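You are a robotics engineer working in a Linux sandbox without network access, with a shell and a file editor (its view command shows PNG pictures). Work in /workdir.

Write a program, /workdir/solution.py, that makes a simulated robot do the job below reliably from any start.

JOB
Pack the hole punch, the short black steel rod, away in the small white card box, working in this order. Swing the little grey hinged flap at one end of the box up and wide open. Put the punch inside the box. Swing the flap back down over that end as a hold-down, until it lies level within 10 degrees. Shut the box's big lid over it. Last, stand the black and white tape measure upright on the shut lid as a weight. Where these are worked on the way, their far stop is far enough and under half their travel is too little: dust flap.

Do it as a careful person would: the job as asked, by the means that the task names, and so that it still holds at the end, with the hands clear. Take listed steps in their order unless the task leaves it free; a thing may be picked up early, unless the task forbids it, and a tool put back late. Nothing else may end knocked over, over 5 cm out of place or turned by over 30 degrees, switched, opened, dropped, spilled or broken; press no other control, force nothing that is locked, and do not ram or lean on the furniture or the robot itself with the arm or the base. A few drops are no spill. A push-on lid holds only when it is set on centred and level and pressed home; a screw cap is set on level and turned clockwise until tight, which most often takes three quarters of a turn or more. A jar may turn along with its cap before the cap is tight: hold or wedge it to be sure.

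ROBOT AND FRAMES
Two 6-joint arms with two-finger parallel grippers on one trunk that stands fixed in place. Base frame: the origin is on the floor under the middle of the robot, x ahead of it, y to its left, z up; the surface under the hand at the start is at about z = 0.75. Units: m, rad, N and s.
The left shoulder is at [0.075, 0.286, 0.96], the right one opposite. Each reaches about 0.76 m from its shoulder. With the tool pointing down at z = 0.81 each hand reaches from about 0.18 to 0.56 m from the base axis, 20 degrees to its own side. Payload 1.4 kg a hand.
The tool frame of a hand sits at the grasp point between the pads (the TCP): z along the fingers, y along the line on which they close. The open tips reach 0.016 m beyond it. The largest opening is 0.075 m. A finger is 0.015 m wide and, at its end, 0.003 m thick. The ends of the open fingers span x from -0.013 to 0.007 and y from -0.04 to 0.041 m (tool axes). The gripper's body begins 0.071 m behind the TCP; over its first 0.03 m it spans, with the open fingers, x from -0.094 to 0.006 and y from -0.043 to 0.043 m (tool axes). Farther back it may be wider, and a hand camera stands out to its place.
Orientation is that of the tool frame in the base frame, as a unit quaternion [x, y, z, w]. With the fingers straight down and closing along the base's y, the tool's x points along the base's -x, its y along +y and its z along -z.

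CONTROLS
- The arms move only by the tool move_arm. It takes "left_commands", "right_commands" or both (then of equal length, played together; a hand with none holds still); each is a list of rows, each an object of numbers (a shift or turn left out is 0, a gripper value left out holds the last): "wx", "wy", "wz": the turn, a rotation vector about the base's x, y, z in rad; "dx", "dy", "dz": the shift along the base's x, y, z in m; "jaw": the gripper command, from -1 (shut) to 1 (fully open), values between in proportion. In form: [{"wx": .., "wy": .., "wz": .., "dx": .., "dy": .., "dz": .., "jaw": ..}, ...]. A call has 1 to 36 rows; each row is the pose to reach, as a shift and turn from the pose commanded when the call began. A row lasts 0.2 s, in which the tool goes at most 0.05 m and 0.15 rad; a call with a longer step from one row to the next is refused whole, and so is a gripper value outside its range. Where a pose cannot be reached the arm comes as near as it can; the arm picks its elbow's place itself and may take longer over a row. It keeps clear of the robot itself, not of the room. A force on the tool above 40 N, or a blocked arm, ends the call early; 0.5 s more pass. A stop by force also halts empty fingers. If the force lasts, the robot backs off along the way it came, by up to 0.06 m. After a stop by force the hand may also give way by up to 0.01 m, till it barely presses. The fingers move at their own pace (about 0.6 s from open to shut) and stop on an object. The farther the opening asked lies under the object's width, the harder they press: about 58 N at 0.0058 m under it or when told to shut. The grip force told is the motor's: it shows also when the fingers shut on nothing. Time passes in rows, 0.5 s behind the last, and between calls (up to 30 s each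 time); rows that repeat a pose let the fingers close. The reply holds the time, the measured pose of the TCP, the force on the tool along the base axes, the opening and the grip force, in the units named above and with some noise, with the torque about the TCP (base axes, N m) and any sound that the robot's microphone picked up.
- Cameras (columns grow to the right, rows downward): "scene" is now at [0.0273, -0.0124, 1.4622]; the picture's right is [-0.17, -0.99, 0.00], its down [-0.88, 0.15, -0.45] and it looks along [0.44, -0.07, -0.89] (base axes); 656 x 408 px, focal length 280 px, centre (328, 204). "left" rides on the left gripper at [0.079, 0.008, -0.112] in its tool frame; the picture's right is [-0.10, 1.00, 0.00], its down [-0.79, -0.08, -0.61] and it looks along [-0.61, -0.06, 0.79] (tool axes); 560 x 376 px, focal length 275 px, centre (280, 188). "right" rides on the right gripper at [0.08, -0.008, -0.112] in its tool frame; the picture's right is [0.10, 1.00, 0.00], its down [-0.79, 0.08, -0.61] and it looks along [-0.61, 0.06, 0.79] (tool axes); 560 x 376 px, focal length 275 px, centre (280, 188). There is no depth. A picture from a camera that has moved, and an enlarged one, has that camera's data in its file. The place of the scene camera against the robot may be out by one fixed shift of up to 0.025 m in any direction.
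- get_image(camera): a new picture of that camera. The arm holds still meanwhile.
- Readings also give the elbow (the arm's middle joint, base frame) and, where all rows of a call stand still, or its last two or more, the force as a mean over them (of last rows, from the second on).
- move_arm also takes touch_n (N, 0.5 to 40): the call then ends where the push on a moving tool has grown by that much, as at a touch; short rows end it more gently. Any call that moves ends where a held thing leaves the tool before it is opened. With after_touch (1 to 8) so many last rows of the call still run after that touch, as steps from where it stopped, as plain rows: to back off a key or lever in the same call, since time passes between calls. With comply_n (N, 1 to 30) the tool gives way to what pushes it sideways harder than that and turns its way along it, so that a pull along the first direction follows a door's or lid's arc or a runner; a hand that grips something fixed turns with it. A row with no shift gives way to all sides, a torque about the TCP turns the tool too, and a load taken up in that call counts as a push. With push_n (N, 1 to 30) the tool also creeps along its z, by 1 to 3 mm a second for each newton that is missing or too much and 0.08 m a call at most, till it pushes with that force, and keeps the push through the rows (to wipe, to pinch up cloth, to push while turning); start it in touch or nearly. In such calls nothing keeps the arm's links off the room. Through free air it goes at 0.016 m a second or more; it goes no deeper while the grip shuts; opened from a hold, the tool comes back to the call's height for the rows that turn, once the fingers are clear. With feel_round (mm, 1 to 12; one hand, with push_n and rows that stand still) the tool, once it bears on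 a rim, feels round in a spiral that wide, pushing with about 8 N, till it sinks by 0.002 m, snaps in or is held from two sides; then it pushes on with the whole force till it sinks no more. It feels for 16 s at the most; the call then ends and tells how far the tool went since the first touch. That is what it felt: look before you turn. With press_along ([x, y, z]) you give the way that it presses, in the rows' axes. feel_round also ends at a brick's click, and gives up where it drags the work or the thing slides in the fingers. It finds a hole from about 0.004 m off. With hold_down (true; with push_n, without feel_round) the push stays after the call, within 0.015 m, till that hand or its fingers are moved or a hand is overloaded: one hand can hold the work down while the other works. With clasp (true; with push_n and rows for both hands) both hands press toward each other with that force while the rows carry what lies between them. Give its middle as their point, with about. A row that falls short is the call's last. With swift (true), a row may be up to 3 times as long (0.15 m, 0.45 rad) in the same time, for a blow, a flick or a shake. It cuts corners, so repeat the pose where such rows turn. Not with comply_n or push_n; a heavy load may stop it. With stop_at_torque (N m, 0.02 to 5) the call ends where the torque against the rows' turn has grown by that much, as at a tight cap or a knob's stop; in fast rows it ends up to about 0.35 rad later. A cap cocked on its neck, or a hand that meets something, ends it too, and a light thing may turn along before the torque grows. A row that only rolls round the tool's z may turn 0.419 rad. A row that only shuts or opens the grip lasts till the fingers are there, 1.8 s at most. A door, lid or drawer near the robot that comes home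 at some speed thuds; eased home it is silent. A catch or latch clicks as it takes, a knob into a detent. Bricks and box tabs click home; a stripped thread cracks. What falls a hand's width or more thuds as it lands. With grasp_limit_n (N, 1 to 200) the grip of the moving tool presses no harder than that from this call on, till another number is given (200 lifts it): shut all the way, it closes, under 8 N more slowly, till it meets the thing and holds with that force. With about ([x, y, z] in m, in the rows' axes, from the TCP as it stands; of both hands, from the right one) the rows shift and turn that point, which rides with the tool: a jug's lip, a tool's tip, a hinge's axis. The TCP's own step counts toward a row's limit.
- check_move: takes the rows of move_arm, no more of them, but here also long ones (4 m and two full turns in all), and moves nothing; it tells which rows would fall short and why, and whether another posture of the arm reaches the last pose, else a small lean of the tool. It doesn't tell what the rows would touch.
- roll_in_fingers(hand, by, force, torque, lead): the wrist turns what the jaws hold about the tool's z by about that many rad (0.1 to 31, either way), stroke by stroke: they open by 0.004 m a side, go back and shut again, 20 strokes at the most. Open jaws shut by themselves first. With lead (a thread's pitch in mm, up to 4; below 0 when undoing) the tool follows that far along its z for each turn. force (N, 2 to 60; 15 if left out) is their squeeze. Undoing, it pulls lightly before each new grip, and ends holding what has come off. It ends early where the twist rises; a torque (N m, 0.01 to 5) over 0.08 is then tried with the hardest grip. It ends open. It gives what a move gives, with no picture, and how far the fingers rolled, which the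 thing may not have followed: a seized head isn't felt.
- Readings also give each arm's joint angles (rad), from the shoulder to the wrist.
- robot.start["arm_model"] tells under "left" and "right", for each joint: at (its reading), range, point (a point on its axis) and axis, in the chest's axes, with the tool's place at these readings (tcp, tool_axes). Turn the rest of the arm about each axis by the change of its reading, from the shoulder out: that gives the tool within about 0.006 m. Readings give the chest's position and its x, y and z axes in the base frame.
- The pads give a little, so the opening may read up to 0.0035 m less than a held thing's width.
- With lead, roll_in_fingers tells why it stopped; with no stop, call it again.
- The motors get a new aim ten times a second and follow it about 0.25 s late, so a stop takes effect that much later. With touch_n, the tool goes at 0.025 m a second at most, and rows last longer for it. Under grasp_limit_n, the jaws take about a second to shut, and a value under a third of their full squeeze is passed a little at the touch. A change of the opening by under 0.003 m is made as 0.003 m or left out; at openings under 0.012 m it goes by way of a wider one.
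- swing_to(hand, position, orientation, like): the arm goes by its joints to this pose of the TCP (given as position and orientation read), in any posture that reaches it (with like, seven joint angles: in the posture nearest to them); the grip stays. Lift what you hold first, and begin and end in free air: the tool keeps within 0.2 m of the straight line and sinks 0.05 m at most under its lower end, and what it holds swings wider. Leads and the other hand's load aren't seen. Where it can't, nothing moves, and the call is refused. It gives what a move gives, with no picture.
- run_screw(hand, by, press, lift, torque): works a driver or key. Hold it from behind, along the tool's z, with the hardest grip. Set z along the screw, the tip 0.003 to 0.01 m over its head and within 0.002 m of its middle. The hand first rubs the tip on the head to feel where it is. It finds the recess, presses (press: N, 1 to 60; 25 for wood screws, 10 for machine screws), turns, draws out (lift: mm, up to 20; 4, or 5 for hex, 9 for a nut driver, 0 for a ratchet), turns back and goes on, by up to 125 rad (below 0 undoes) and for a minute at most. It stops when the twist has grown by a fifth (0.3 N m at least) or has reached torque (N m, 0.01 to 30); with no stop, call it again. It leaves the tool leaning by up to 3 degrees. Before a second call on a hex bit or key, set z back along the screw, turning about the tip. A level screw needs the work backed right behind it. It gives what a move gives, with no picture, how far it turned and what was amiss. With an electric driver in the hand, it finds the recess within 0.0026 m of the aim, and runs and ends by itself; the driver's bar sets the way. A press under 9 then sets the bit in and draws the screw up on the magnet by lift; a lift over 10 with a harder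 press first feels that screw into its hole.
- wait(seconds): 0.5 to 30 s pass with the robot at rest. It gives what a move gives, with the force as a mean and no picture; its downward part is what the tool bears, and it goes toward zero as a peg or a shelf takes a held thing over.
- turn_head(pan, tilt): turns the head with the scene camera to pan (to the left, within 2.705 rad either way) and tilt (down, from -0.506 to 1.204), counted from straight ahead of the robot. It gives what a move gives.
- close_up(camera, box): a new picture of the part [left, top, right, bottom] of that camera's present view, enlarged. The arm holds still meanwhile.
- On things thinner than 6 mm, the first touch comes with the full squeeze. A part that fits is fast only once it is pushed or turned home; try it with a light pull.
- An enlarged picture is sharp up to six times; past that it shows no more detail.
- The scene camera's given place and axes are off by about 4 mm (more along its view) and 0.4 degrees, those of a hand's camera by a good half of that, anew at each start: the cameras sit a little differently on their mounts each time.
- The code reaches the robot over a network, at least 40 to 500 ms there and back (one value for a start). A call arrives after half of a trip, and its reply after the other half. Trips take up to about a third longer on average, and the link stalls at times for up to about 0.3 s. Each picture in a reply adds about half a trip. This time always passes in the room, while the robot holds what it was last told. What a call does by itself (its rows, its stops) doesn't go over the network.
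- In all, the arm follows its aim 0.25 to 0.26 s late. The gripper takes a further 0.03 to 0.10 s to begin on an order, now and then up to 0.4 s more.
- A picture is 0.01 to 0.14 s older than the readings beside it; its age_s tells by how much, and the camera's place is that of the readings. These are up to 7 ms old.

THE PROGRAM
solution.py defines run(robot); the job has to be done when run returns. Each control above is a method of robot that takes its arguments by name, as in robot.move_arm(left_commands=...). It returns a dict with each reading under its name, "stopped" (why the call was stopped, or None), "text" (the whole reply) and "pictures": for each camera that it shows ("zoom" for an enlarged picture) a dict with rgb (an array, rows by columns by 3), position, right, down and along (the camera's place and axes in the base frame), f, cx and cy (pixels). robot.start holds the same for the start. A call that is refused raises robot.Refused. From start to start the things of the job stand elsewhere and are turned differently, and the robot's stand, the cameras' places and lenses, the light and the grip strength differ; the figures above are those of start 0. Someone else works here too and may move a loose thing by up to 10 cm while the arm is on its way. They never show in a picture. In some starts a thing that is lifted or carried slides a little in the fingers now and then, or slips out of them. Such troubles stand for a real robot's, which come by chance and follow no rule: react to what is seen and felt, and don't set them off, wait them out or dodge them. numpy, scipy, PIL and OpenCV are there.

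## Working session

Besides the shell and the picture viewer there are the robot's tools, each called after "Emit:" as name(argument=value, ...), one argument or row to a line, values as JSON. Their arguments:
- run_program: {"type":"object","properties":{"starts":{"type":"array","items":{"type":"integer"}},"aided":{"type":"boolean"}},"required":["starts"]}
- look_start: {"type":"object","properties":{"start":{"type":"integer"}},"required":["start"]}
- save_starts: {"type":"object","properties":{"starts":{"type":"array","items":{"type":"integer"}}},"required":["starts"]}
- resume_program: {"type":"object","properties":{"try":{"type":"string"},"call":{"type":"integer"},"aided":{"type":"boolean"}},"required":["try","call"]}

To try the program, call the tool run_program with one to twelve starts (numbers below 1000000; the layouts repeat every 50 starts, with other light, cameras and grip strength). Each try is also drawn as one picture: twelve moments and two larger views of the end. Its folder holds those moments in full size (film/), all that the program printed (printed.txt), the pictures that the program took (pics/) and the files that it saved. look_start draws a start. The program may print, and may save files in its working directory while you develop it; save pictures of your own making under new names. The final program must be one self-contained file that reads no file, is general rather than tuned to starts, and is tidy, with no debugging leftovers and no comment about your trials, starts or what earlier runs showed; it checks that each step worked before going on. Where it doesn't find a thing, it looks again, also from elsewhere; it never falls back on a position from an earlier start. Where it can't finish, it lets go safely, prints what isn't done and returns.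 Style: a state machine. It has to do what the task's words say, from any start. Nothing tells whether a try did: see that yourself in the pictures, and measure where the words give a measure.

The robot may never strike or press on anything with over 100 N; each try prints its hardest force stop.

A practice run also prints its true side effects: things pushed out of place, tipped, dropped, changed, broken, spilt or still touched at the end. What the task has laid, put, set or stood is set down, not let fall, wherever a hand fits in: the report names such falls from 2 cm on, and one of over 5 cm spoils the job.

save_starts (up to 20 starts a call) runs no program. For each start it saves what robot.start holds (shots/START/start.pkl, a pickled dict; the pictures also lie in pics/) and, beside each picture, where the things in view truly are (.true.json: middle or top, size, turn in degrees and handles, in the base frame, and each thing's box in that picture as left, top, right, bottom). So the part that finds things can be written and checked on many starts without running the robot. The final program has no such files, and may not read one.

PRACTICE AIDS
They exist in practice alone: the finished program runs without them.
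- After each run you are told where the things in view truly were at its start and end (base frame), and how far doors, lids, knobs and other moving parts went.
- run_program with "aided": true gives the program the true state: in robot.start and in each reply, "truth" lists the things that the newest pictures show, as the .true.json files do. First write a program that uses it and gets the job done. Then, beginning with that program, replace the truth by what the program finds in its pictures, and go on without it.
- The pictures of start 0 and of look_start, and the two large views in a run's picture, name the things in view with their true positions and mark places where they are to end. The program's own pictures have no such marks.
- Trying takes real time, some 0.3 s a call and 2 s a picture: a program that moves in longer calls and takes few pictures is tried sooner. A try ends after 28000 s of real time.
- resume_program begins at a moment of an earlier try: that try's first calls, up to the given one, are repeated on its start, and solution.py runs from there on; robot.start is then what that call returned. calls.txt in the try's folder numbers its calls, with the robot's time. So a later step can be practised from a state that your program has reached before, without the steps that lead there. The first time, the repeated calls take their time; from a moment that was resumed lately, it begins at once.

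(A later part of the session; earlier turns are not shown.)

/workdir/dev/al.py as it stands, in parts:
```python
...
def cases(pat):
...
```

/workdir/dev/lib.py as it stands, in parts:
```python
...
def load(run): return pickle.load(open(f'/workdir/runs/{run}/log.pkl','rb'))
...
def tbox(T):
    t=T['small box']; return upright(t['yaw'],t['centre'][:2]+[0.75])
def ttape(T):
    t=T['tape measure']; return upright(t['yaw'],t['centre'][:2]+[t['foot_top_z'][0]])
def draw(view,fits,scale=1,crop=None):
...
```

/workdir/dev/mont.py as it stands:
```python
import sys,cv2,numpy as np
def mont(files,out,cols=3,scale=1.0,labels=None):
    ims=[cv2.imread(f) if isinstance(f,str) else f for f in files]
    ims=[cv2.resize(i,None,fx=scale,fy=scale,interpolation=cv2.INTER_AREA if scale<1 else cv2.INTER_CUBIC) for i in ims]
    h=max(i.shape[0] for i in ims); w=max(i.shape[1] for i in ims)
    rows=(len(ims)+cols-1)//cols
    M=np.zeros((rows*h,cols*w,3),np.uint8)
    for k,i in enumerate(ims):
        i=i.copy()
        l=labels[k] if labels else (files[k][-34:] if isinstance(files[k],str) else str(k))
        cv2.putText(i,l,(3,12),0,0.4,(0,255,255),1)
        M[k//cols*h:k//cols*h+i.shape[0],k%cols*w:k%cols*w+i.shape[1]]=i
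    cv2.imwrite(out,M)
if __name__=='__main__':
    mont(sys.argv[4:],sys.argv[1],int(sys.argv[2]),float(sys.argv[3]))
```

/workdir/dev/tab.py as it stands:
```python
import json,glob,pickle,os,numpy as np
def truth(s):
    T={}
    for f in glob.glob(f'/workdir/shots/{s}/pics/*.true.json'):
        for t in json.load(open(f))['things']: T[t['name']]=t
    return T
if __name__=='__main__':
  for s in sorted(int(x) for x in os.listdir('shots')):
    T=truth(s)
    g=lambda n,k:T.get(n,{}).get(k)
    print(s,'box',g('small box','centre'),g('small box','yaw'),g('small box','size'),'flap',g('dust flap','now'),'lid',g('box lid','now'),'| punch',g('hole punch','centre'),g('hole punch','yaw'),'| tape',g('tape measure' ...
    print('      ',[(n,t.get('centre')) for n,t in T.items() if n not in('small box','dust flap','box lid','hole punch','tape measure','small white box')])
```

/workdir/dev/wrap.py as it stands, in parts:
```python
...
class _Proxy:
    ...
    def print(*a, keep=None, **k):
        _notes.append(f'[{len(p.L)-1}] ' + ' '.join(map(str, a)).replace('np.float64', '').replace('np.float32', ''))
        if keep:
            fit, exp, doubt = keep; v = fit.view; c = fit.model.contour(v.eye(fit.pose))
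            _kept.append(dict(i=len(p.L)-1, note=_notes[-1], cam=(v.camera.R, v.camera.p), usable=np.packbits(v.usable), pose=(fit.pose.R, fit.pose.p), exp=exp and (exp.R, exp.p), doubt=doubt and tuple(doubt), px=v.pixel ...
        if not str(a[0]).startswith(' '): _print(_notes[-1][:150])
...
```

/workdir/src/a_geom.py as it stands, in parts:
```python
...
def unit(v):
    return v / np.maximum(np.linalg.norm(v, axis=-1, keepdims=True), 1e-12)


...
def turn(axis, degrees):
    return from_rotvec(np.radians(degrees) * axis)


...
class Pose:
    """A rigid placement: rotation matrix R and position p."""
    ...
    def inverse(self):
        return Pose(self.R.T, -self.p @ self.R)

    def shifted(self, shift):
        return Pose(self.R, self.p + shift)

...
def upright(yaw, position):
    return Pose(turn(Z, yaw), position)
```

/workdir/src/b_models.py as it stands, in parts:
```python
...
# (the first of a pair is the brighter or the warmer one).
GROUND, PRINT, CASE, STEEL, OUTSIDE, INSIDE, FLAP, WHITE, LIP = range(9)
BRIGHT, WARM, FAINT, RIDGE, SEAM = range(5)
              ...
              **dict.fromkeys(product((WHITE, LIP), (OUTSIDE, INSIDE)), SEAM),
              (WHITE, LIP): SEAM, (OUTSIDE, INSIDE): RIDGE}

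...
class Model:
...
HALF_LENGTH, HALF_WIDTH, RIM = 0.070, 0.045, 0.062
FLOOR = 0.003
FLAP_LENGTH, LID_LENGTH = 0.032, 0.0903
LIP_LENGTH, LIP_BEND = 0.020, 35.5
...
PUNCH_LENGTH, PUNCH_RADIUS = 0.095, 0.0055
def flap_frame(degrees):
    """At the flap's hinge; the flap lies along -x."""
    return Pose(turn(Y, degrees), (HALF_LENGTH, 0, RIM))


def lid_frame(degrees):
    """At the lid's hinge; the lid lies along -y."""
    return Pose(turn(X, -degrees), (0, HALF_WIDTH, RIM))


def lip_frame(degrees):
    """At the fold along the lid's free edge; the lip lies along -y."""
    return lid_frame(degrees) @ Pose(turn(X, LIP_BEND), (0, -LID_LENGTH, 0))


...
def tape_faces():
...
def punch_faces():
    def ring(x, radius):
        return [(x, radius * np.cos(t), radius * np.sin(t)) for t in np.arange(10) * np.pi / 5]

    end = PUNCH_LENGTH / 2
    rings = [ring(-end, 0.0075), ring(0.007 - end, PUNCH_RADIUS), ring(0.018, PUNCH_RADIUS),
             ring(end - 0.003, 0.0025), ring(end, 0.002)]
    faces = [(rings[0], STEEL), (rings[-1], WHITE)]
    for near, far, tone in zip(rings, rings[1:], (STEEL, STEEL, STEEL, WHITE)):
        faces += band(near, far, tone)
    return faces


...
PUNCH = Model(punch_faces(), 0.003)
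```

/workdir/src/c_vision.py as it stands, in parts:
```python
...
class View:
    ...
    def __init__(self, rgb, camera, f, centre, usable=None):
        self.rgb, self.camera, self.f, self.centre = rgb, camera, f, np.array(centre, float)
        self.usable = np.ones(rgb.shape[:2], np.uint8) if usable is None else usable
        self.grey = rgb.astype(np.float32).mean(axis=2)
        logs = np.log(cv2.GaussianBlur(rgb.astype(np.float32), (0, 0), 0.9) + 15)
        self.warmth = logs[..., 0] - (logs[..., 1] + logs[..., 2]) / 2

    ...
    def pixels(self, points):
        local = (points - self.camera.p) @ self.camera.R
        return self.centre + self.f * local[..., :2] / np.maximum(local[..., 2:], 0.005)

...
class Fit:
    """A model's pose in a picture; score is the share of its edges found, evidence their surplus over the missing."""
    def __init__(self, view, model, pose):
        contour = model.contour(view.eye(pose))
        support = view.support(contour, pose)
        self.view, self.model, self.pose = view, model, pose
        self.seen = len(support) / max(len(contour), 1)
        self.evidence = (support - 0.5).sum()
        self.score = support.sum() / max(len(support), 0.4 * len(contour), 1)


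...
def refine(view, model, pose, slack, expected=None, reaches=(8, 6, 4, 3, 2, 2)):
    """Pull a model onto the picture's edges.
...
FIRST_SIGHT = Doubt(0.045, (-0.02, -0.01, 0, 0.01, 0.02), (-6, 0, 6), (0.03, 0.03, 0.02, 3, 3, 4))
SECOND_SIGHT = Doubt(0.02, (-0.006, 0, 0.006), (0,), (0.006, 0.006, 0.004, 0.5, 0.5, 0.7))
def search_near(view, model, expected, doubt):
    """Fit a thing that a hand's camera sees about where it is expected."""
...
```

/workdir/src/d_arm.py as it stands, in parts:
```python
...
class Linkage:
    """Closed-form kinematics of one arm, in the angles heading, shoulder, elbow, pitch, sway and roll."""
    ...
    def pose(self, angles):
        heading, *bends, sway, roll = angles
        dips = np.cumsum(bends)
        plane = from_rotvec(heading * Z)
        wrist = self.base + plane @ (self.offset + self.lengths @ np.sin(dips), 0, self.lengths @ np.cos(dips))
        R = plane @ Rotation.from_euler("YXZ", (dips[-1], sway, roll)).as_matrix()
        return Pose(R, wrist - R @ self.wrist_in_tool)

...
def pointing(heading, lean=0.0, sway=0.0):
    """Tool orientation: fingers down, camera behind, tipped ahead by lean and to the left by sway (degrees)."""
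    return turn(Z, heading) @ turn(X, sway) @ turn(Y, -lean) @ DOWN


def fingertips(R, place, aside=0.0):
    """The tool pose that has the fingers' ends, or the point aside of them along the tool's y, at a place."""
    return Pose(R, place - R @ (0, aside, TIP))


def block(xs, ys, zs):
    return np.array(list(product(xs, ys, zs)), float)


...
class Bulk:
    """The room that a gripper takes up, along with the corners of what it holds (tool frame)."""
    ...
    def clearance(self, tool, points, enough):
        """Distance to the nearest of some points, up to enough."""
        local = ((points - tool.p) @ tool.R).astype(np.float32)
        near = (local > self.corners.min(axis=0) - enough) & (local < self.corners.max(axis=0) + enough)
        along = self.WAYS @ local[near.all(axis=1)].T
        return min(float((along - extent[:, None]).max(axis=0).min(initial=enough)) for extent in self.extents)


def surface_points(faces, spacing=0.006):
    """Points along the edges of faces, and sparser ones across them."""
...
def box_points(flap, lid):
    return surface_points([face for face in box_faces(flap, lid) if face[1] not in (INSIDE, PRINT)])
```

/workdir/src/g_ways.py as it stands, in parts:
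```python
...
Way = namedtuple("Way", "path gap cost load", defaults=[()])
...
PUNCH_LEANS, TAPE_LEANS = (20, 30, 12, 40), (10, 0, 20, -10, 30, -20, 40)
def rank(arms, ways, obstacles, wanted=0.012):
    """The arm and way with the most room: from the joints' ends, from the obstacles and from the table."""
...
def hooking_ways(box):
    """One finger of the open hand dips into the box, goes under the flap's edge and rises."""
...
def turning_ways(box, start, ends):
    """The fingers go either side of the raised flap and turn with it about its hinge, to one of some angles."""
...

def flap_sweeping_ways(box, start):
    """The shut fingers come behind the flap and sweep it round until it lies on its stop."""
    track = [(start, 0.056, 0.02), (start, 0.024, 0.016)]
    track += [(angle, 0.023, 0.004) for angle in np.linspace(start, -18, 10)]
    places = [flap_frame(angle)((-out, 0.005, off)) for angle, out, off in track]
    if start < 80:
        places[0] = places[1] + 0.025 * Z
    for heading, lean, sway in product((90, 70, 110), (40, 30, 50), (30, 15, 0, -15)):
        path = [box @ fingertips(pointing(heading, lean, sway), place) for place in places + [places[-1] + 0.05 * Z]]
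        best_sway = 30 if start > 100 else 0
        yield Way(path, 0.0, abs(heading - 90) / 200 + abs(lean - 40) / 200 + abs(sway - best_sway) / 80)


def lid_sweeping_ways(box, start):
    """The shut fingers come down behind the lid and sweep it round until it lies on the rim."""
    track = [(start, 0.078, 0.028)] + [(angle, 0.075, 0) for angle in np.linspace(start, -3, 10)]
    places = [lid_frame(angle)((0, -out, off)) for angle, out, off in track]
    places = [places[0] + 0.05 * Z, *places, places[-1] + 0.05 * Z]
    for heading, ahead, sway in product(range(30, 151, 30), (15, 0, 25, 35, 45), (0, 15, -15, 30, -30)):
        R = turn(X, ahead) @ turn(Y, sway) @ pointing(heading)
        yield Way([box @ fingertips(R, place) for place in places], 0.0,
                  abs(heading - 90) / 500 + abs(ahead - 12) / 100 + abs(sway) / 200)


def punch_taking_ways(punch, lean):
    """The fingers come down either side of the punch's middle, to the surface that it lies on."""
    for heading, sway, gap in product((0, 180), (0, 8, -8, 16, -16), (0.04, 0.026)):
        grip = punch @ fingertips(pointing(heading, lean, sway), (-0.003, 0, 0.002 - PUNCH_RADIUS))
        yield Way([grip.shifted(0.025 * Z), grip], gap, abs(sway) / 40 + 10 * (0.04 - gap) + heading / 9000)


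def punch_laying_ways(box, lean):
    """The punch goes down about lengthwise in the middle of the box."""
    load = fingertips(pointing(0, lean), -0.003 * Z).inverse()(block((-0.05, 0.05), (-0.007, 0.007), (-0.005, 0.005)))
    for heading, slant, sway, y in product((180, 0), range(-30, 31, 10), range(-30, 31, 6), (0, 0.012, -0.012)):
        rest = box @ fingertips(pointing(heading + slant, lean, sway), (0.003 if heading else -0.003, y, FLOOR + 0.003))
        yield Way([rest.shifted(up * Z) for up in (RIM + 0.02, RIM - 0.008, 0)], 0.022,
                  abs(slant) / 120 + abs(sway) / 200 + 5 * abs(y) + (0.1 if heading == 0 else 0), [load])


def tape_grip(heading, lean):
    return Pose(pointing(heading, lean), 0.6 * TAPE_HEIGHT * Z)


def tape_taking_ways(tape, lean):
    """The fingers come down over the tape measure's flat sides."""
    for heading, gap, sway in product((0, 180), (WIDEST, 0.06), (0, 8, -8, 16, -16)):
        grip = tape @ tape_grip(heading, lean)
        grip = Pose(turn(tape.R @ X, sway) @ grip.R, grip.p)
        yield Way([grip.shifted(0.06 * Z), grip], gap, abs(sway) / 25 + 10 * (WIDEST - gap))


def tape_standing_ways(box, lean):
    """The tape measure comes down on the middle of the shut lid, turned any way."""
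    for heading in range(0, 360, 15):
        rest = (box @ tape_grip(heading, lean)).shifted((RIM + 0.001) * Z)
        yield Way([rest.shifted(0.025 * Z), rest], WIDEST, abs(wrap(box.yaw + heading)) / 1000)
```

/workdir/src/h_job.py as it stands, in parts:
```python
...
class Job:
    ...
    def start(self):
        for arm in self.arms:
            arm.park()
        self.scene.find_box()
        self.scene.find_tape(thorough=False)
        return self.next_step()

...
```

View /workdir/dev/m1.png

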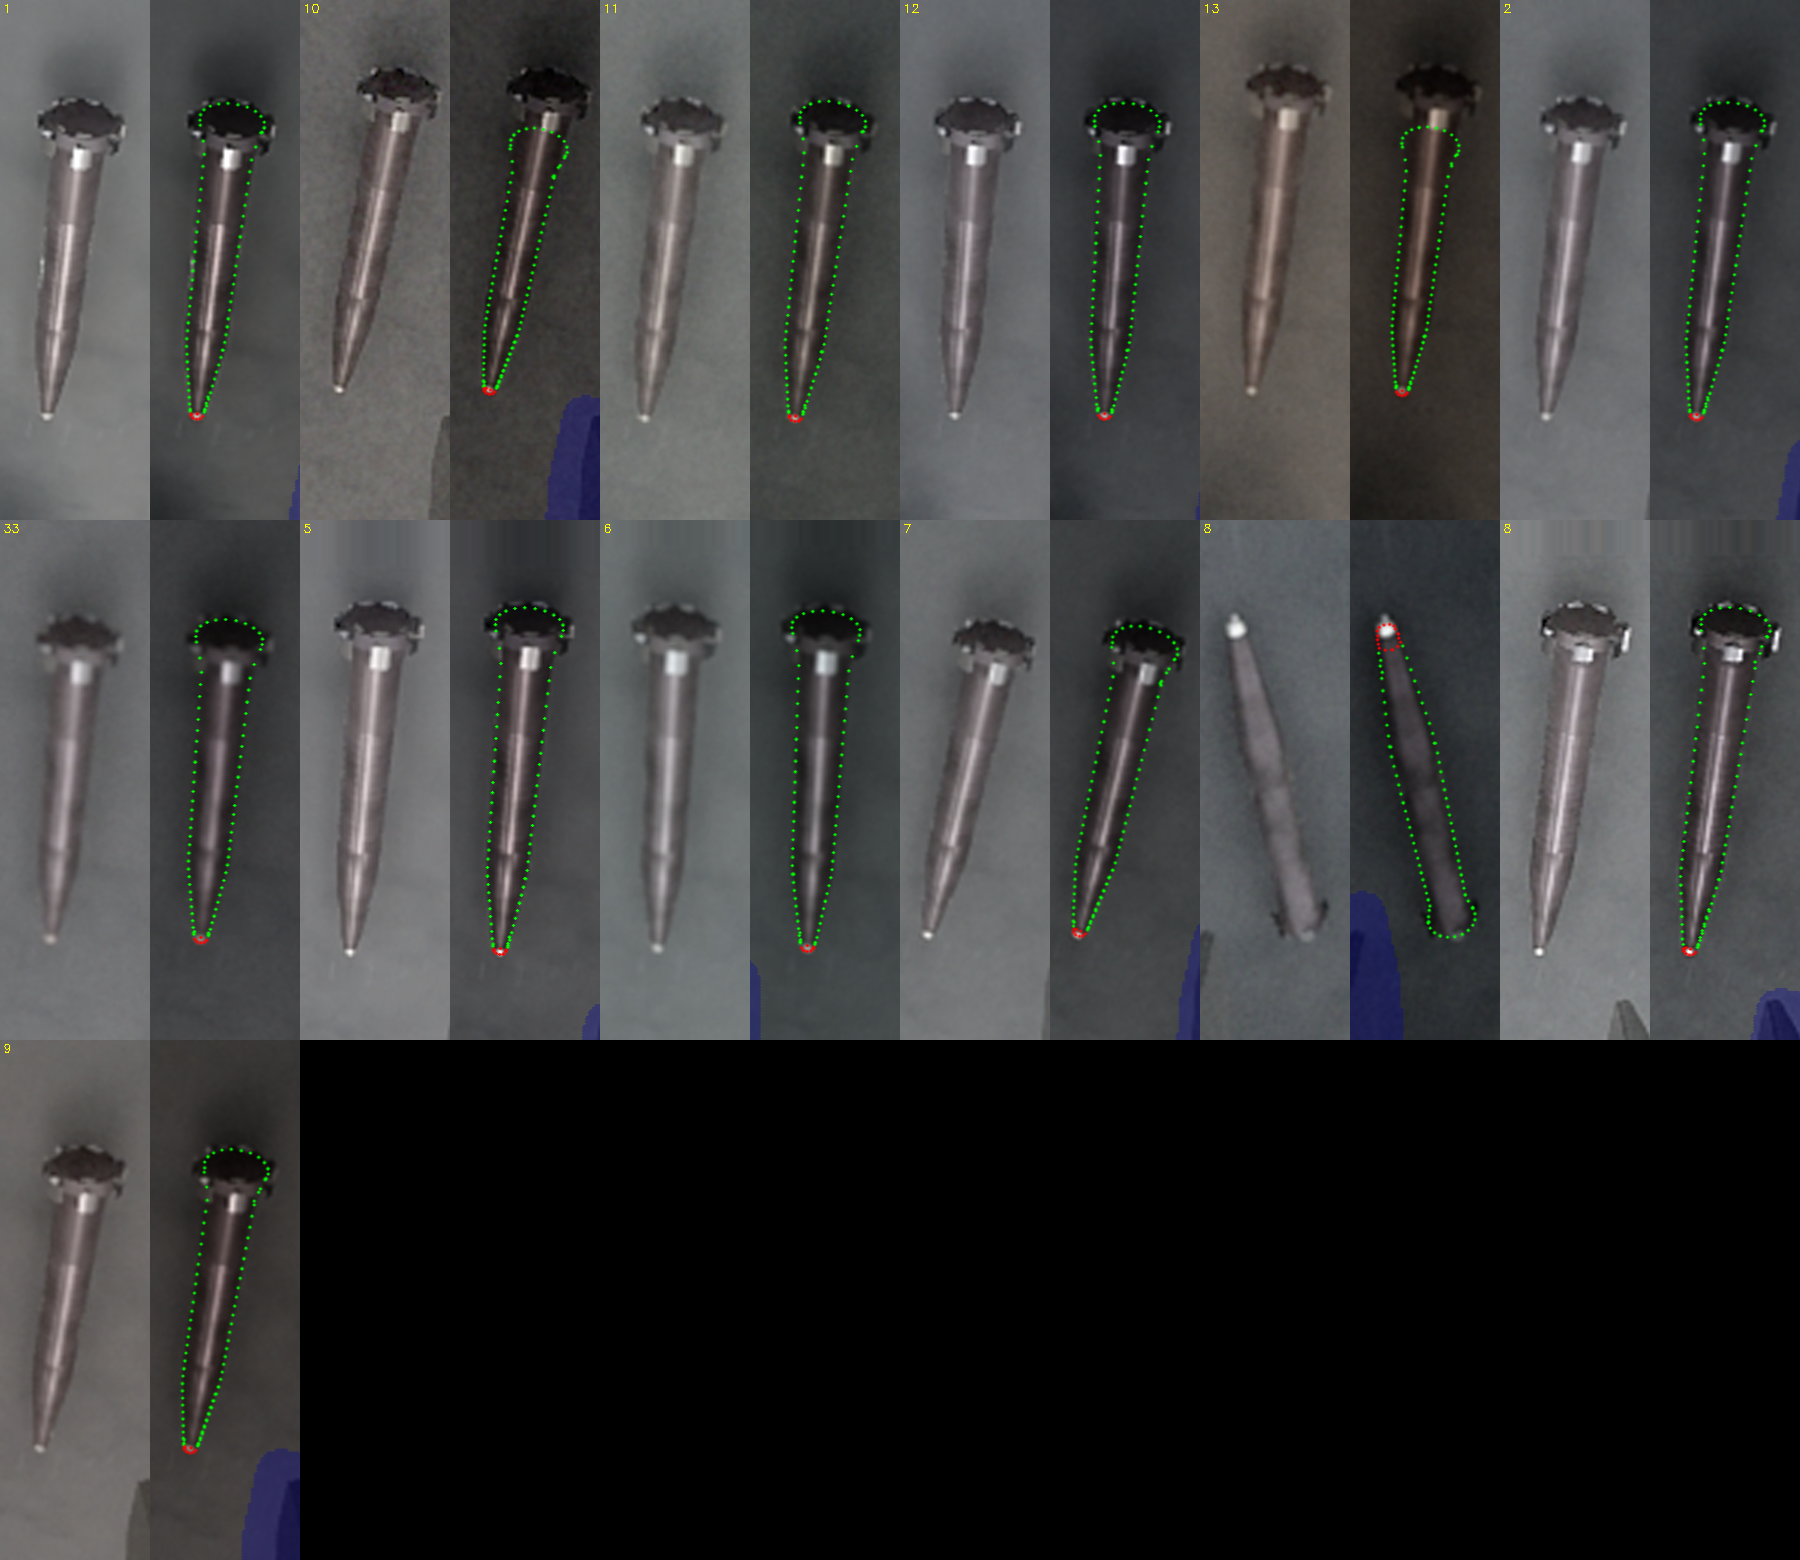

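```bash
cd /workdir && python3 - <<'E'
import re
p='src/c_vision.py'; s=open(p).read()
s=s.replace("""        logs = np.log(cv2.GaussianBlur(rgb.astype(np.float32), (0, 0), 0.9) + 15)
""","""        smooth = cv2.GaussianBlur(rgb.astype(np.float32), (0, 0), 0.9)
        cast = np.median((smooth[::4, ::4] + 1) / (smooth[::4, ::4] + 1).mean(axis=2, keepdims=True), axis=(0, 1))
        logs = np.log(smooth / cast + 15)
""")
open(p,'w').write(s)
E
cat > dev/t9.py <<'E'
from al import *
for run,i,state,v,m,exp,first,old in cases('01'):
    if m is PUNCH and first:
        f=search_near(v,m,exp,FIRST_SIGHT); g=refine(v,m,old.shifted(unit(old.p-v.camera.p)*0.02+old.R[:,0]*0.01*np.sign(old.R[:,0]@(old.p-v.camera.p))),FIRST_SIGHT.slack,exp)
        print(run,i,((f.pose.p-exp.p)*1000).round(),((old.p-exp.p)*1000).round(),round(f.score,2),round(f.evidence,1),'alt',((g.pose.p-exp.p)*1000).round(),round(g.evidence,1))
E
python3 dev/t9.py
```

```text
010_start0 38 [ 3.  5. -7.] [ 3.  5. -7.] 0.95 39.5 alt [  2.  20. -19.] 35.9
010_start14 37 [ 2.  8. -4.] [ 2.  7. -3.] 0.93 37.2 alt [ -1.  32. -23.] 39.7
010_start33 44 [10. 10. -5.] [10. 10. -5.] 0.94 38.2 alt [  9.  34. -23.] 39.9
011_start1 41 [ -1.  11. -10.] [ -1.  11. -10.] 0.93 38.9 alt [ -2.  30. -24.] 38.2
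011_start10 41 [-13.  27. -19.] [-14.  31. -22.] 0.96 46.6 alt [-14.  31. -21.] 45.8
011_start11 36 [ 7. 12. -5.] [ 7. 12. -5.] 0.93 38.6 alt [  6.  34. -22.] 39.3
011_start12 38 [ 3. 12. -9.] [ 3. 12. -8.] 0.93 37.8 alt [  1.  31. -22.] 37.8
011_start13 41 [ 8.  9. -3.] [  7.  33. -22.] 0.96 40.9 alt [  7.  33. -20.] 40.9
011_start2 37 [ -4.  12. -11.] [ -4.  12. -10.] 0.95 40.2 alt [ -6.  32. -26.] 39.1
011_start33 41 [10. 10. -4.] [10. 10. -4.] 0.94 37.9 alt [  9.  31. -20.] 38.8
011_start5 42 [ -2.   1. -12.] [ -2.   1. -12.] 0.94 39.1 alt [ -4.  20. -27.] 38.8
011_start6 42 [13.  6. -8.] [13.  5. -7.] 0.94 38.8 alt [ 12.  29. -25.] 38.5
011_start7 39 [ 3. 15.  3.] [ 3. 15.  3.] 0.94 44.3 alt [  1.  37. -12.] 43.9
011_start8 37 [-14. -15.   8.] [-14. -15.   9.] 0.93 41.0 alt [-12. -26.   3.] 39.9
011_start8 59 [-7. -1. -7.] [-7. -1. -7.] 0.96 44.0 alt [-10.  17. -21.] 43.6
011_start9 38 [-11.  12.  -6.] [-11.  12.  -7.] 0.96 45.8 alt [-13.  23. -15.] 38.3
```

```bash
cd /workdir && python3 - <<'E'
p='src/b_models.py'; s=open(p).read()
s=s.replace("GROUND, PRINT, CASE, STEEL, OUTSIDE, INSIDE, FLAP, WHITE, LIP = range(9)","GROUND, PRINT, CASE, STEEL, BURR, OUTSIDE, INSIDE, FLAP, WHITE, LIP = range(10)")
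s=s.replace("(WHITE, LIP): SEAM, (OUTSIDE, INSIDE): RIDGE}","(GROUND, BURR): BRIGHT, (WHITE, LIP): SEAM, (OUTSIDE, INSIDE): RIDGE}")
s=s.replace("""    rings = [ring(-end, 0.0075), ring(0.007 - end, PUNCH_RADIUS), ring(0.018, PUNCH_RADIUS),
             ring(end - 0.003, 0.0025), ring(end, 0.002)]
    faces = [(rings[0], STEEL), (rings[-1], WHITE)]
    for near, far, tone in zip(rings, rings[1:], (STEEL, STEEL, STEEL, WHITE)):""","""    rings = [ring(-end, 0.008), ring(0.003 - end, 0.0088), ring(0.005 - end, 0.005), ring(0.018, 0.005),
             ring(end - 0.003, 0.002), ring(end, 0.002)]
    faces = [(rings[0], BURR), (rings[-1], WHITE)]
    for near, far, tone in zip(rings, rings[1:], (BURR, BURR, STEEL, STEEL, WHITE)):""")
open(p,'w').write(s)
E
cat >> dev/t9.py <<'E'
E
cat > dev/t9.py <<'E'
from al import *
ims=[];lab=[]
for run,i,state,v,m,exp,first,old in cases('01'):
    if m is PUNCH and first:
        f=search_near(v,m,exp,FIRST_SIGHT); old=f.pose; g=refine(v,m,old.shifted(unit(old.p-v.camera.p)*0.02+old.R[:,0]*0.01*np.sign(old.R[:,0]@(old.p-v.camera.p))),FIRST_SIGHT.slack,exp)
        print(run,i,((f.pose.p-exp.p)*1000).round(),round(f.score,2),round(f.evidence,1),'alt',((g.pose.p-exp.p)*1000).round(),round(g.evidence,1))
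        px=v.pixels(old(m.corners)); c=(px.min(0)+px.max(0))/2
        ims+=[cv2.getRectSubPix(draw(v,[(m,old)],3),(110,400),tuple(map(float,c*3)))]; lab+=[run[9:]]
mont(ims,'dev/m1.png',16,1,lab)
E
python3 dev/t9.py; grep -o '"name": "hole punch"[^}]*' -r shots/0/pics/000_scene.true.json | head -2; python3 -c "
import json;print([t for t in (lambda j: j if isinstance(j,list) else list(j.values())[-1])(json.load(open('/workdir/shots/0/pics/000_scene.true.json'))) if 'punch' in str(t)])" | cut -c1-600
```

```text
010_start0 38 [ 3.  1. -2.] 0.92 39.3 alt [  1.  29. -26.] 35.5
010_start14 37 [ 2.  7. -2.] 0.91 38.6 alt [ -1.  32. -21.] 33.5
010_start33 44 [11.  6.  1.] 0.92 39.6 alt [ 10.  33. -21.] 33.8
011_start1 41 [-0.  7. -4.] 0.93 40.8 alt [ -3.  37. -29.] 36.5
011_start10 41 [-10.   4.   1.] 0.91 42.3 alt [-13.  23. -14.] 37.5
011_start11 36 [ 7.  9. -1.] 0.92 39.1 alt [  6.  35. -21.] 33.0
011_start12 38 [ 3.  8. -2.] 0.91 39.2 alt [  2.  26. -17.] 34.1
011_start13 41 [8. 6. 2.] 0.92 38.8 alt [  7.  28. -15.] 34.1
011_start2 37 [-4.  7. -4.] 0.92 39.7 alt [ -6.  34. -26.] 35.2
011_start33 41 [10.  6.  2.] 0.9 38.8 alt [  9.  29. -17.] 34.1
011_start5 42 [-1. -2. -6.] 0.91 39.7 alt [ -4.  21. -26.] 33.7
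011_start6 42 [13.  2. -1.] 0.91 38.9 alt [ 13.  27. -23.] 35.1
011_start7 39 [ 3. 10.  9.] 0.91 41.4 alt [ 2. 33. -7.] 37.0
011_start8 37 [-15. -11.  12.] 0.92 39.9 alt [-14. -20.   8.] 35.1
011_start8 59 [-7. -4. -2.] 0.94 43.6 alt [ -9.  14. -16.] 36.2
011_start9 38 [-10.   7.  -0.] 0.92 42.0 alt [-14.  30. -19.] 36.4
"name": "hole punch", "centre": [0.382, -0.277, 0.756], "size": [0.017, 0.015, 0.095], "yaw": 0.0, "tilt": 88, "foot_top_z": [0.744, 0.768], "box": [384, 184, 418, 195]
[{'name': 'hole punch', 'centre': [0.382, -0.277, 0.756], 'size': [0.017, 0.015, 0.095], 'yaw': 0.0, 'tilt': 88, 'foot_top_z': [0.744, 0.768], 'box': [384, 184, 418, 195]}]
```

```bash
cd /workdir && python3 - <<'E'
import json
j=json.load(open('/workdir/shots/0/pics/000_scene.true.json'))
j=j if isinstance(j,list) else list(j.values())[-1]
for t in j:
    if any(k in t['name'] for k in('lid','flap','box','tape')): print(t)
E
python3 - <<'E'
p='/workdir/src/g_ways.py'; s=open(p).read()
a=s.index('def flap_sweeping_ways'); b=s.index('def punch_taking_ways')
s=s[:a]+'''def flap_sweeping_ways(box, start):
    """The shut fingers come behind the flap, push it level till it is upright, and sweep it down on its stop."""
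    places = [flap_frame(angle)((-0.019 / np.sin(np.radians(max(angle, 90))), 0.005, 0.004))
              for angle in np.linspace(start, -22, 10)]
    behind = places[0] + (0.016 * X if start > 50 else 0.012 * Z)
    places = [behind + 0.025 * Z, behind, *places, places[-1] + 0.05 * Z]
    for heading, lean, sway in product((90, 70, 110, 50, 130), (40, 30, 50, 60), (30, 15, 0, -15, -30)):
        best_sway = 30 if start > 100 else 0
        yield Way([box @ fingertips(pointing(heading, lean, sway), place) for place in places], 0.0,
                  abs(heading - 90) / 200 + abs(lean - 40) / 200 + abs(sway - best_sway) / 100)


def lid_sweeping_ways(box, start):
    """The shut fingers come down behind the lid and sweep it round until it lies on the rim.

    They close in on the hinge as they go, so that their friction holds the light box down.
    Where they lean over the lid's fold or lip, their shank pushes that instead.
    """
    angles = np.linspace(start, -4, 10)
    overlaps = np.interp(angles, (0, 70, 110), (0.030, 0.022, 0.010))
    frames = [(lid_frame(angle), lip_frame(angle), overlap) for angle, overlap in zip(angles, overlaps)]
    bulk, points = Bulk(0.0), box_points(None, start)
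    for ahead in range(-30, min(160 - start, 50) + 1, 10):
        _, back, up = turn(X, ahead).T
        places = [max(lid((overlap - LID_LENGTH) * Y), lip.p - overlap * up,
                      lip(-LIP_LENGTH * Y) - (overlap + LIP_LENGTH) * up, key=back.dot) for lid, lip, overlap in frames]
        behind = places[0] + 0.026 * (back if start > 50 else Z)
        places = [behind + 0.05 * up, behind, *places, places[-1] + 0.05 * Z]
        for heading, sway, x in product(range(30, 151, 30), range(-45, 46, 15), (0, 0.035, -0.035)):
            R = turn(X, ahead) @ turn(Y, sway) @ pointing(heading)
            path = [fingertips(R, place + x * X) for place in places]
            if bulk.clearance(path[1], points, 0.012) > 0.01:
                yield Way([box @ pose for pose in path], 0.0,
                          abs(heading - 90) / 500 + abs(ahead - 8) / 120 + abs(sway) / 200 + 6 * abs(x))


'''+s[b:]
open(p,'w').write(s)
E
cat > dev/t7.py <<'E'
from lib import *
from tab import truth
from multiprocessing import Pool
class A:
    def __init__(s,st,side): s.linkage=Linkage(st['arm_model'][side],st['chest position']); s.side=side
TP=surface_points(tape_faces())
def one(n):
    s=n%38; rng=np.random.default_rng(n)
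    st=pickle.load(open(f'/workdir/shots/{s}/start.pkl','rb')); T=truth(s); arms=[A(st,'left'),A(st,'right')]
    box=tbox(T); tape=ttape(T) if 'tape measure' in T else None
    punch=upright(T['hole punch']['yaw']+90,T['hole punch']['centre']); what='-'
    def mv(p):
        while True:
            q=upright(p.yaw+rng.uniform(-15,15),p.p+turn(Z,rng.uniform(0,360))@X*rng.uniform(0.05,0.1))
            if all(np.linalg.norm((q.p-o.p)[:2])>0.15 for o in (box,tape,punch) if o is not None and o is not p): return q
    if 38<=n<114: box=mv(box); what='B'
    elif n>=114: punch=mv(punch); tape=tape and mv(tape); what='PT'
    tp=tape(TP) if tape else np.zeros((0,3))
    ob=lambda f,l: np.vstack([box(box_points(f,l)),tp])
    t0=time.time(); f=lambda c:f'{c.arm.side[0]}{c.merit:5.2f}/{c.way.cost:.2f}'
    o=[rank(arms,hooking_ways(box),ob(None,110),0.008),rank(arms,turning_ways(box,62,(130,112,95)),ob(None,110),0.008),rank(arms,flap_sweeping_ways(box,130),ob(None,110),0.008),rank(arms,lid_sweeping_ways(box,110),tp,0.008)]
    def pair(tk,ly,leans,o1,o2):
        R=[(rank([a],tk(l),o1),rank([a],ly(l),o2),l) for l in leans for a in arms]
        p,q,l=max(R,key=lambda r:round(min(r[0].merit,r[1].merit),1))
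        return min(p.merit,q.merit),f'{l} {f(p)} {f(q)} ({max(r[0].merit for r in R):.1f} {max(r[1].merit for r in R):.1f})'
    a=pair(lambda l:punch_taking_ways(punch,l),lambda l:punch_laying_ways(box,l),PUNCH_LEANS,ob(130,110),ob(130,110))
    b=pair(lambda l:tape_taking_ways(tape,l),lambda l:tape_standing_ways(box,l),TAPE_LEANS,box(box_points(None,0)),box(box_points(None,0))) if tape else (1,'')
    ms=[c.merit for c in o]+[a[0],b[0]]
    return ms,' '.join(map(str,(n,what,box.p[:2].round(2),round(box.yaw),*map(f,o),'|',punch.p[:2].round(2),round(punch.yaw),a[1],'|',tape and tape.p[:2].round(2),tape and round(tape.yaw),b[1],round(time.time()-t0))))
if __name__=='__main__':
    ns=eval(sys.argv[1]); R=Pool(2).map(one,ns)
    for ms,t in R:
        if min(ms)<float(sys.argv[2]): print(t)
    M=np.array([r[0] for r in R]); print('infeasible',(M<=0).sum(0),'low',(M<0.3).sum(0),len(M))
E
time python3 dev/t7.py "range(38)" 0.45
```

```text
{'name': 'dust flap', 'centre': [0.373, -0.028, 0.812], 'moves': 'turns', 'axis': [0.31, -0.95, 0.0], 'pivot': [0.357, -0.031, 0.812], 'now': -0.0, 'shut_open': [-5.0, 130.0], 'box': [299, 187, 329, 208]}
{'name': 'small white box', 'top': [0.424, -0.009, 0.753], 'size': [0.13, 0.08], 'yaw': -162.0}
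{'name': 'box lid', 'centre': [0.444, -0.07, 0.86], 'handles': [[0.447, -0.081, 0.897]], 'moves': 'turns', 'axis': [0.95, 0.31, 0.0], 'pivot': [0.438, -0.052, 0.812], 'now': 110.0, 'shut_open': [0.0, 150.0], 'box': [307, 128, 343, 195]}
{'name': 'tape measure', 'centre': [0.386, 0.259, 0.783], 'size': [0.072, 0.032, 0.067], 'yaw': 147.0, 'tilt': 1, 'foot_top_z': [0.75, 0.817], 'box': [188, 199, 219, 231]}
{'name': 'small box', 'centre': [0.424, -0.009, 0.781], 'size': [0.14, 0.09, 0.062], 'yaw': -162.0, 'tilt': 0, 'foot_top_z': [0.75, 0.812], 'box': [277, 156, 330, 219]}
4 - [0.5  0.07] -86 l 1.00/0.00 r 0.94/0.06 r 0.90/0.10 l 0.67/0.33 | [ 0.43 -0.23] 90 20 r 1.00/0.00 r 0.01/0.23 (1.0 0.6) | [0.44 0.23] -88 20 l 1.00/0.00 l 1.00/0.00 (1.0 1.0) 3
27 - [0.42 0.14] -93 l 1.00/0.00 l 0.98/0.02 r 0.90/0.10 l 0.90/0.10 | [ 0.38 -0.23] 90 20 r 1.00/0.00 r 0.35/0.20 (1.0 0.6) | [0.41 0.31] -43 10 l 1.00/0.00 l 1.00/0.00 (1.0 1.0) 3
infeasible [0 0 0 0 0 0] low [0 0 0 0 1 0] 38
real	0m56.936s
user	1m47.049s
sys	0m0.145s
```

```bash
cd /workdir && time python3 dev/t7.py "range(38,152)" 0.15
```

```text
42 B [0.58 0.12] -80 l 1.00/0.00 l 0.61/0.39 r 0.90/0.10 l 0.57/0.42 | [ 0.43 -0.23] 90 40 l 0.34/0.42 l-0.09/0.10 (1.0 0.4) | [0.44 0.23] -88 30 l 1.00/0.00 l 0.99/0.01 (1.0 1.0) 2
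80 B [0.55 0.07] -79 l 1.00/0.00 r 0.90/0.10 r 0.90/0.10 l 0.59/0.41 | [ 0.43 -0.23] 90 20 r 1.00/0.00 r 0.01/0.21 (1.0 0.5) | [0.44 0.23] -88 30 l 1.00/0.00 l 1.00/0.00 (1.0 1.0) 2
101 B [0.56 0.  ] -131 l 0.54/0.00 l 0.98/0.02 l 0.90/0.10 r 0.76/0.24 | [ 0.48 -0.23] 90 20 r 1.00/0.00 r 0.01/0.23 (1.0 0.0) | [0.46 0.19] 10 40 l 1.00/0.00 l 1.00/0.00 (1.0 1.0) 2
109 B [ 0.57 -0.1 ] -77 r 1.00/0.00 r 0.98/0.02 r 0.90/0.10 r 0.53/0.47 | [ 0.43 -0.23] 90 20 r 1.00/0.00 r 0.28/0.12 (1.0 0.3) | [0.5 0.4] 170 10 l 1.00/0.00 l-1.31/0.00 (1.0 1.0) 2
118 PT [0.5  0.07] -86 l 1.00/0.00 r 0.94/0.06 r 0.90/0.10 l 0.67/0.33 | [ 0.49 -0.25] 103 20 r 1.00/0.00 r 0.01/0.23 (1.0 0.6) | [0.39 0.22] -97 20 l 1.00/0.00 l 1.00/0.00 (1.0 1.0) 3
infeasible [0 0 0 0 1 1] low [0 0 0 0 5 1] 114
real	2m52.984s
user	5m26.625s
sys	0m0.238s
```

```bash
cd /workdir && python3 - <<'E'
p='/workdir/src/g_ways.py'; s=open(p).read()
a=s.index('def punch_laying_ways'); b=s.index('def tape_grip')
s=s[:a]+'''def punch_laying_ways(box, lean):
    """The punch goes down about level and lengthwise in the middle of the box."""
    load = fingertips(pointing(0, lean), -0.003 * Z).inverse()(block((-0.05, 0.05), (-0.007, 0.007), (-0.005, 0.005)))
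    for heading, slant, pitch, sway, y in product((180, 0), range(-30, 31, 10), (0, 12, -12), range(-42, 43, 7),
                                                  (0, 0.01, -0.01)):
        rest = box @ fingertips(pointing(heading + slant, lean + pitch, sway),
                                (0.003 if heading else -0.003, y, FLOOR + 0.003 + 0.0008 * abs(pitch)))
        yield Way([rest.shifted(up * Z) for up in (RIM + 0.02, RIM - 0.008, 0)], 0.02,
                  abs(slant) / 150 + abs(pitch) / 40 + abs(sway) / 250 + 5 * abs(y) + (0 if heading else 0.08), [load])


'''+s[b:]
s=s.replace('''    for heading in range(0, 360, 15):
        rest = (box @ tape_grip(heading, lean)).shifted((RIM + 0.001) * Z)''','''    for heading in range(0, 360, 15):
        rest = (box @ tape_grip(heading, lean)).shifted((RIM + 0.001) * Z)''')
s=s.replace("product((0, 180), (0, 8, -8, 16, -16), (0.04, 0.026))","product((0, 180), (0, 7, -7), (0.04, 0.026))")
open(p,'w').write(s)
E
time python3 dev/t7.py "[4,27,42,80,101,109,118,33,8]" 2
```

```text
4 - [0.5  0.07] -86 l 1.00/0.00 r 0.94/0.06 r 0.90/0.10 l 0.67/0.33 | [ 0.43 -0.23] 90 40 r 1.00/0.00 r 0.44/0.47 (1.0 0.6) | [0.44 0.23] -88 20 l 1.00/0.00 l 1.00/0.00 (1.0 1.0) 5
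27 - [0.42 0.14] -93 l 1.00/0.00 l 0.98/0.02 r 0.90/0.10 l 0.90/0.10 | [ 0.38 -0.23] 90 20 r 1.00/0.00 r 0.47/0.30 (1.0 0.7) | [0.41 0.31] -43 10 l 1.00/0.00 l 1.00/0.00 (1.0 1.0) 5
42 B [0.58 0.12] -80 l 1.00/0.00 l 0.61/0.39 r 0.90/0.10 l 0.57/0.42 | [ 0.43 -0.23] 90 30 r 1.00/0.00 r 0.06/0.52 (1.0 0.4) | [0.44 0.23] -88 30 l 1.00/0.00 l 0.99/0.01 (1.0 1.0) 5
80 B [0.55 0.07] -79 l 1.00/0.00 r 0.90/0.10 r 0.90/0.10 l 0.59/0.41 | [ 0.43 -0.23] 90 30 r 1.00/0.00 r 0.06/0.52 (1.0 0.6) | [0.44 0.23] -88 30 l 1.00/0.00 l 1.00/0.00 (1.0 1.0) 5
101 B [0.56 0.  ] -131 l 0.54/0.00 l 0.98/0.02 l 0.90/0.10 r 0.76/0.24 | [ 0.48 -0.23] 90 20 r 1.00/0.00 r 0.47/0.30 (1.0 0.5) | [0.46 0.19] 10 40 l 1.00/0.00 l 1.00/0.00 (1.0 1.0) 5
109 B [ 0.57 -0.1 ] -77 r 1.00/0.00 r 0.98/0.02 r 0.90/0.10 r 0.53/0.47 | [ 0.43 -0.23] 90 20 r 1.00/0.00 r 0.34/0.17 (1.0 0.3) | [0.5 0.4] 170 10 l 1.00/0.00 l-1.31/0.00 (1.0 1.0) 5
118 PT [0.5  0.07] -86 l 1.00/0.00 r 0.94/0.06 r 0.90/0.10 l 0.67/0.33 | [ 0.49 -0.25] 103 40 r 0.98/0.02 r 0.44/0.47 (1.0 0.6) | [0.39 0.22] -97 20 l 1.00/0.00 l 1.00/0.00 (1.0 1.0) 5
33 - [ 0.52 -0.03] -78 l 1.00/0.00 r 0.98/0.02 r 0.90/0.10 r 0.59/0.41 | [ 0.43 -0.23] 90 40 r 1.00/0.00 r 0.47/0.47 (1.0 0.5) | [0.5 0.4] 170 40 l 1.00/0.00 l 1.00/0.00 (1.0 1.0) 5
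8 - [0.45 0.09] -120 l 1.00/0.00 l 0.98/0.02 l 0.90/0.10 l 0.82/0.18 | [ 0.38 -0.18] 90 30 l 0.81/0.19 l 0.62/0.30 (1.0 0.7) | [0.51 0.31] 111 10 l 1.00/0.00 l 1.00/0.00 (1.0 1.0) 5
infeasible [0 0 0 0 0 1] low [0 0 0 0 2 1] 9
real	0m24.598s
user	0m43.804s
sys	0m0.119s
```

```bash
cd /workdir && sed -i 's/max(len(support), 0.4 \* len(contour), 1)/max(len(support), 0.3 * len(contour), 1)/' src/c_vision.py && sed -i 's|gap, abs(sway) / 40 + 10 \* (0.04 - gap) + heading / 9000)|gap, abs(sway) / 20 + 10 * (0.04 - gap) + heading / 9000)|' src/g_ways.py && cat > dev/t9.py <<'E'
from al import *
from collections import defaultdict
from multiprocessing import Pool
def one(run):
    rng=np.random.default_rng(1); out=[]
    for run,i,state,v,m,exp,first,old in cases(run+'/../'+run if 0 else run):
        if run!=RUN[0]: pass
        D=FIRST_SIGHT if first else SECOND_SIGHT
        f=Fit(v,m,old) if m is not PUNCH else refine(v,m,old,D.slack)
        d=rng.uniform(0.05,0.1); e=Pose(turn(Z,rng.uniform(-15,15))@old.R,old.p+turn(Z,rng.uniform(0,360))@X*d)
        g=search_near(v,m,e,D); err=np.linalg.norm(g.pose.p-old.p)
        out.append((state,first,f.score,g.score,err,np.linalg.norm(g.pose.p-e.p)))
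    return out
RUN=['']
R=sum(Pool(2).map(one,['011_start1','011_start2','011_start3','011_start5','011_start6','011_start7','011_start8','011_start9']),[])
G=defaultdict(list)
for r in R: G[r[:2]].append(r[2:])
for k,v in G.items():
    v=np.array(v); w=v[v[:,2]>0.015]
    print(k,len(v),'true',np.sort(v[:,0])[:4].round(2),'wrong',len(w),[(round(a[1],2),int(a[3]*1000)) for a in w[np.argsort(-w[:,1])[:4]].tolist()])
E
time python3 dev/t9.py
```

```text
('RAISE_FLAP', True) 12 true [0.69 0.83 0.86 0.87] wrong 4 [(0.76, 108), (0.55, 60), (0.54, 65), (0.38, 14)]
('RAISE_FLAP', False) 16 true [0.79 0.8  0.82 0.83] wrong 15 [(0.5, 19), (0.5, 18), (0.49, 14), (0.49, 19)]
('OPEN_FLAP', True) 12 true [0.78 0.8  0.81 0.83] wrong 6 [(0.55, 64), (0.53, 57), (0.53, 54), (0.49, 79)]
('OPEN_FLAP', False) 17 true [0.74 0.79 0.79 0.81] wrong 15 [(0.55, 33), (0.51, 23), (0.46, 19), (0.46, 13)]
('TAKE_PUNCH', True) 13 true [0.86 0.87 0.89 0.9 ] wrong 10 [(0.87, 47), (0.86, 37), (0.86, 47), (0.84, 55)]
('TAKE_PUNCH', False) 15 true [0.81 0.82 0.83 0.84] wrong 15 [(0.55, 13), (0.51, 12), (0.49, 10), (0.48, 15)]
('LAY_PUNCH', True) 12 true [0.81 0.83 0.87 0.87] wrong 6 [(0.57, 66), (0.53, 40), (0.53, 21), (0.43, 29)]
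('LAY_PUNCH', False) 14 true [0.82 0.87 0.9  0.91] wrong 14 [(0.39, 32), (0.38, 38), (0.36, 11), (0.35, 12)]
('CLOSE_FLAP', True) 13 true [0.77 0.79 0.79 0.8 ] wrong 7 [(0.6, 79), (0.56, 82), (0.55, 59), (0.51, 52)]
('CLOSE_FLAP', False) 15 true [0.69 0.71 0.72 0.72] wrong 13 [(0.51, 48), (0.41, 30), (0.4, 18), (0.38, 16)]
('SHUT_LID', True) 18 true [0.88 0.88 0.89 0.89] wrong 4 [(0.59, 28), (0.5, 97), (0.45, 67), (0.41, 44)]
('SHUT_LID', False) 21 true [0.66 0.66 0.67 0.74] wrong 18 [(0.6, 32), (0.59, 31), (0.52, 19), (0.49, 51)]
('TAKE_TAPE', True) 9 true [0.9  0.92 0.94 0.94] wrong 6 [(0.53, 19), (0.31, 61), (0.3, 34), (0.29, 48)]
('TAKE_TAPE', False) 10 true [0.89 0.9  0.91 0.93] wrong 9 [(0.37, 20), (0.2, 4), (0.19, 18), (0.19, 20)]
('STAND_TAPE', True) 9 true [0.95 0.96 0.96 0.96] wrong 3 [(0.49, 49), (0.45, 83), (0.22, 35)]
('STAND_TAPE', False) 9 true [0.96 0.96 0.96 0.96] wrong 8 [(0.4, 13), (0.38, 36), (0.36, 66), (0.25, 29)]
real	1m18.565s
user	2m33.908s
sys	0m0.510s
```

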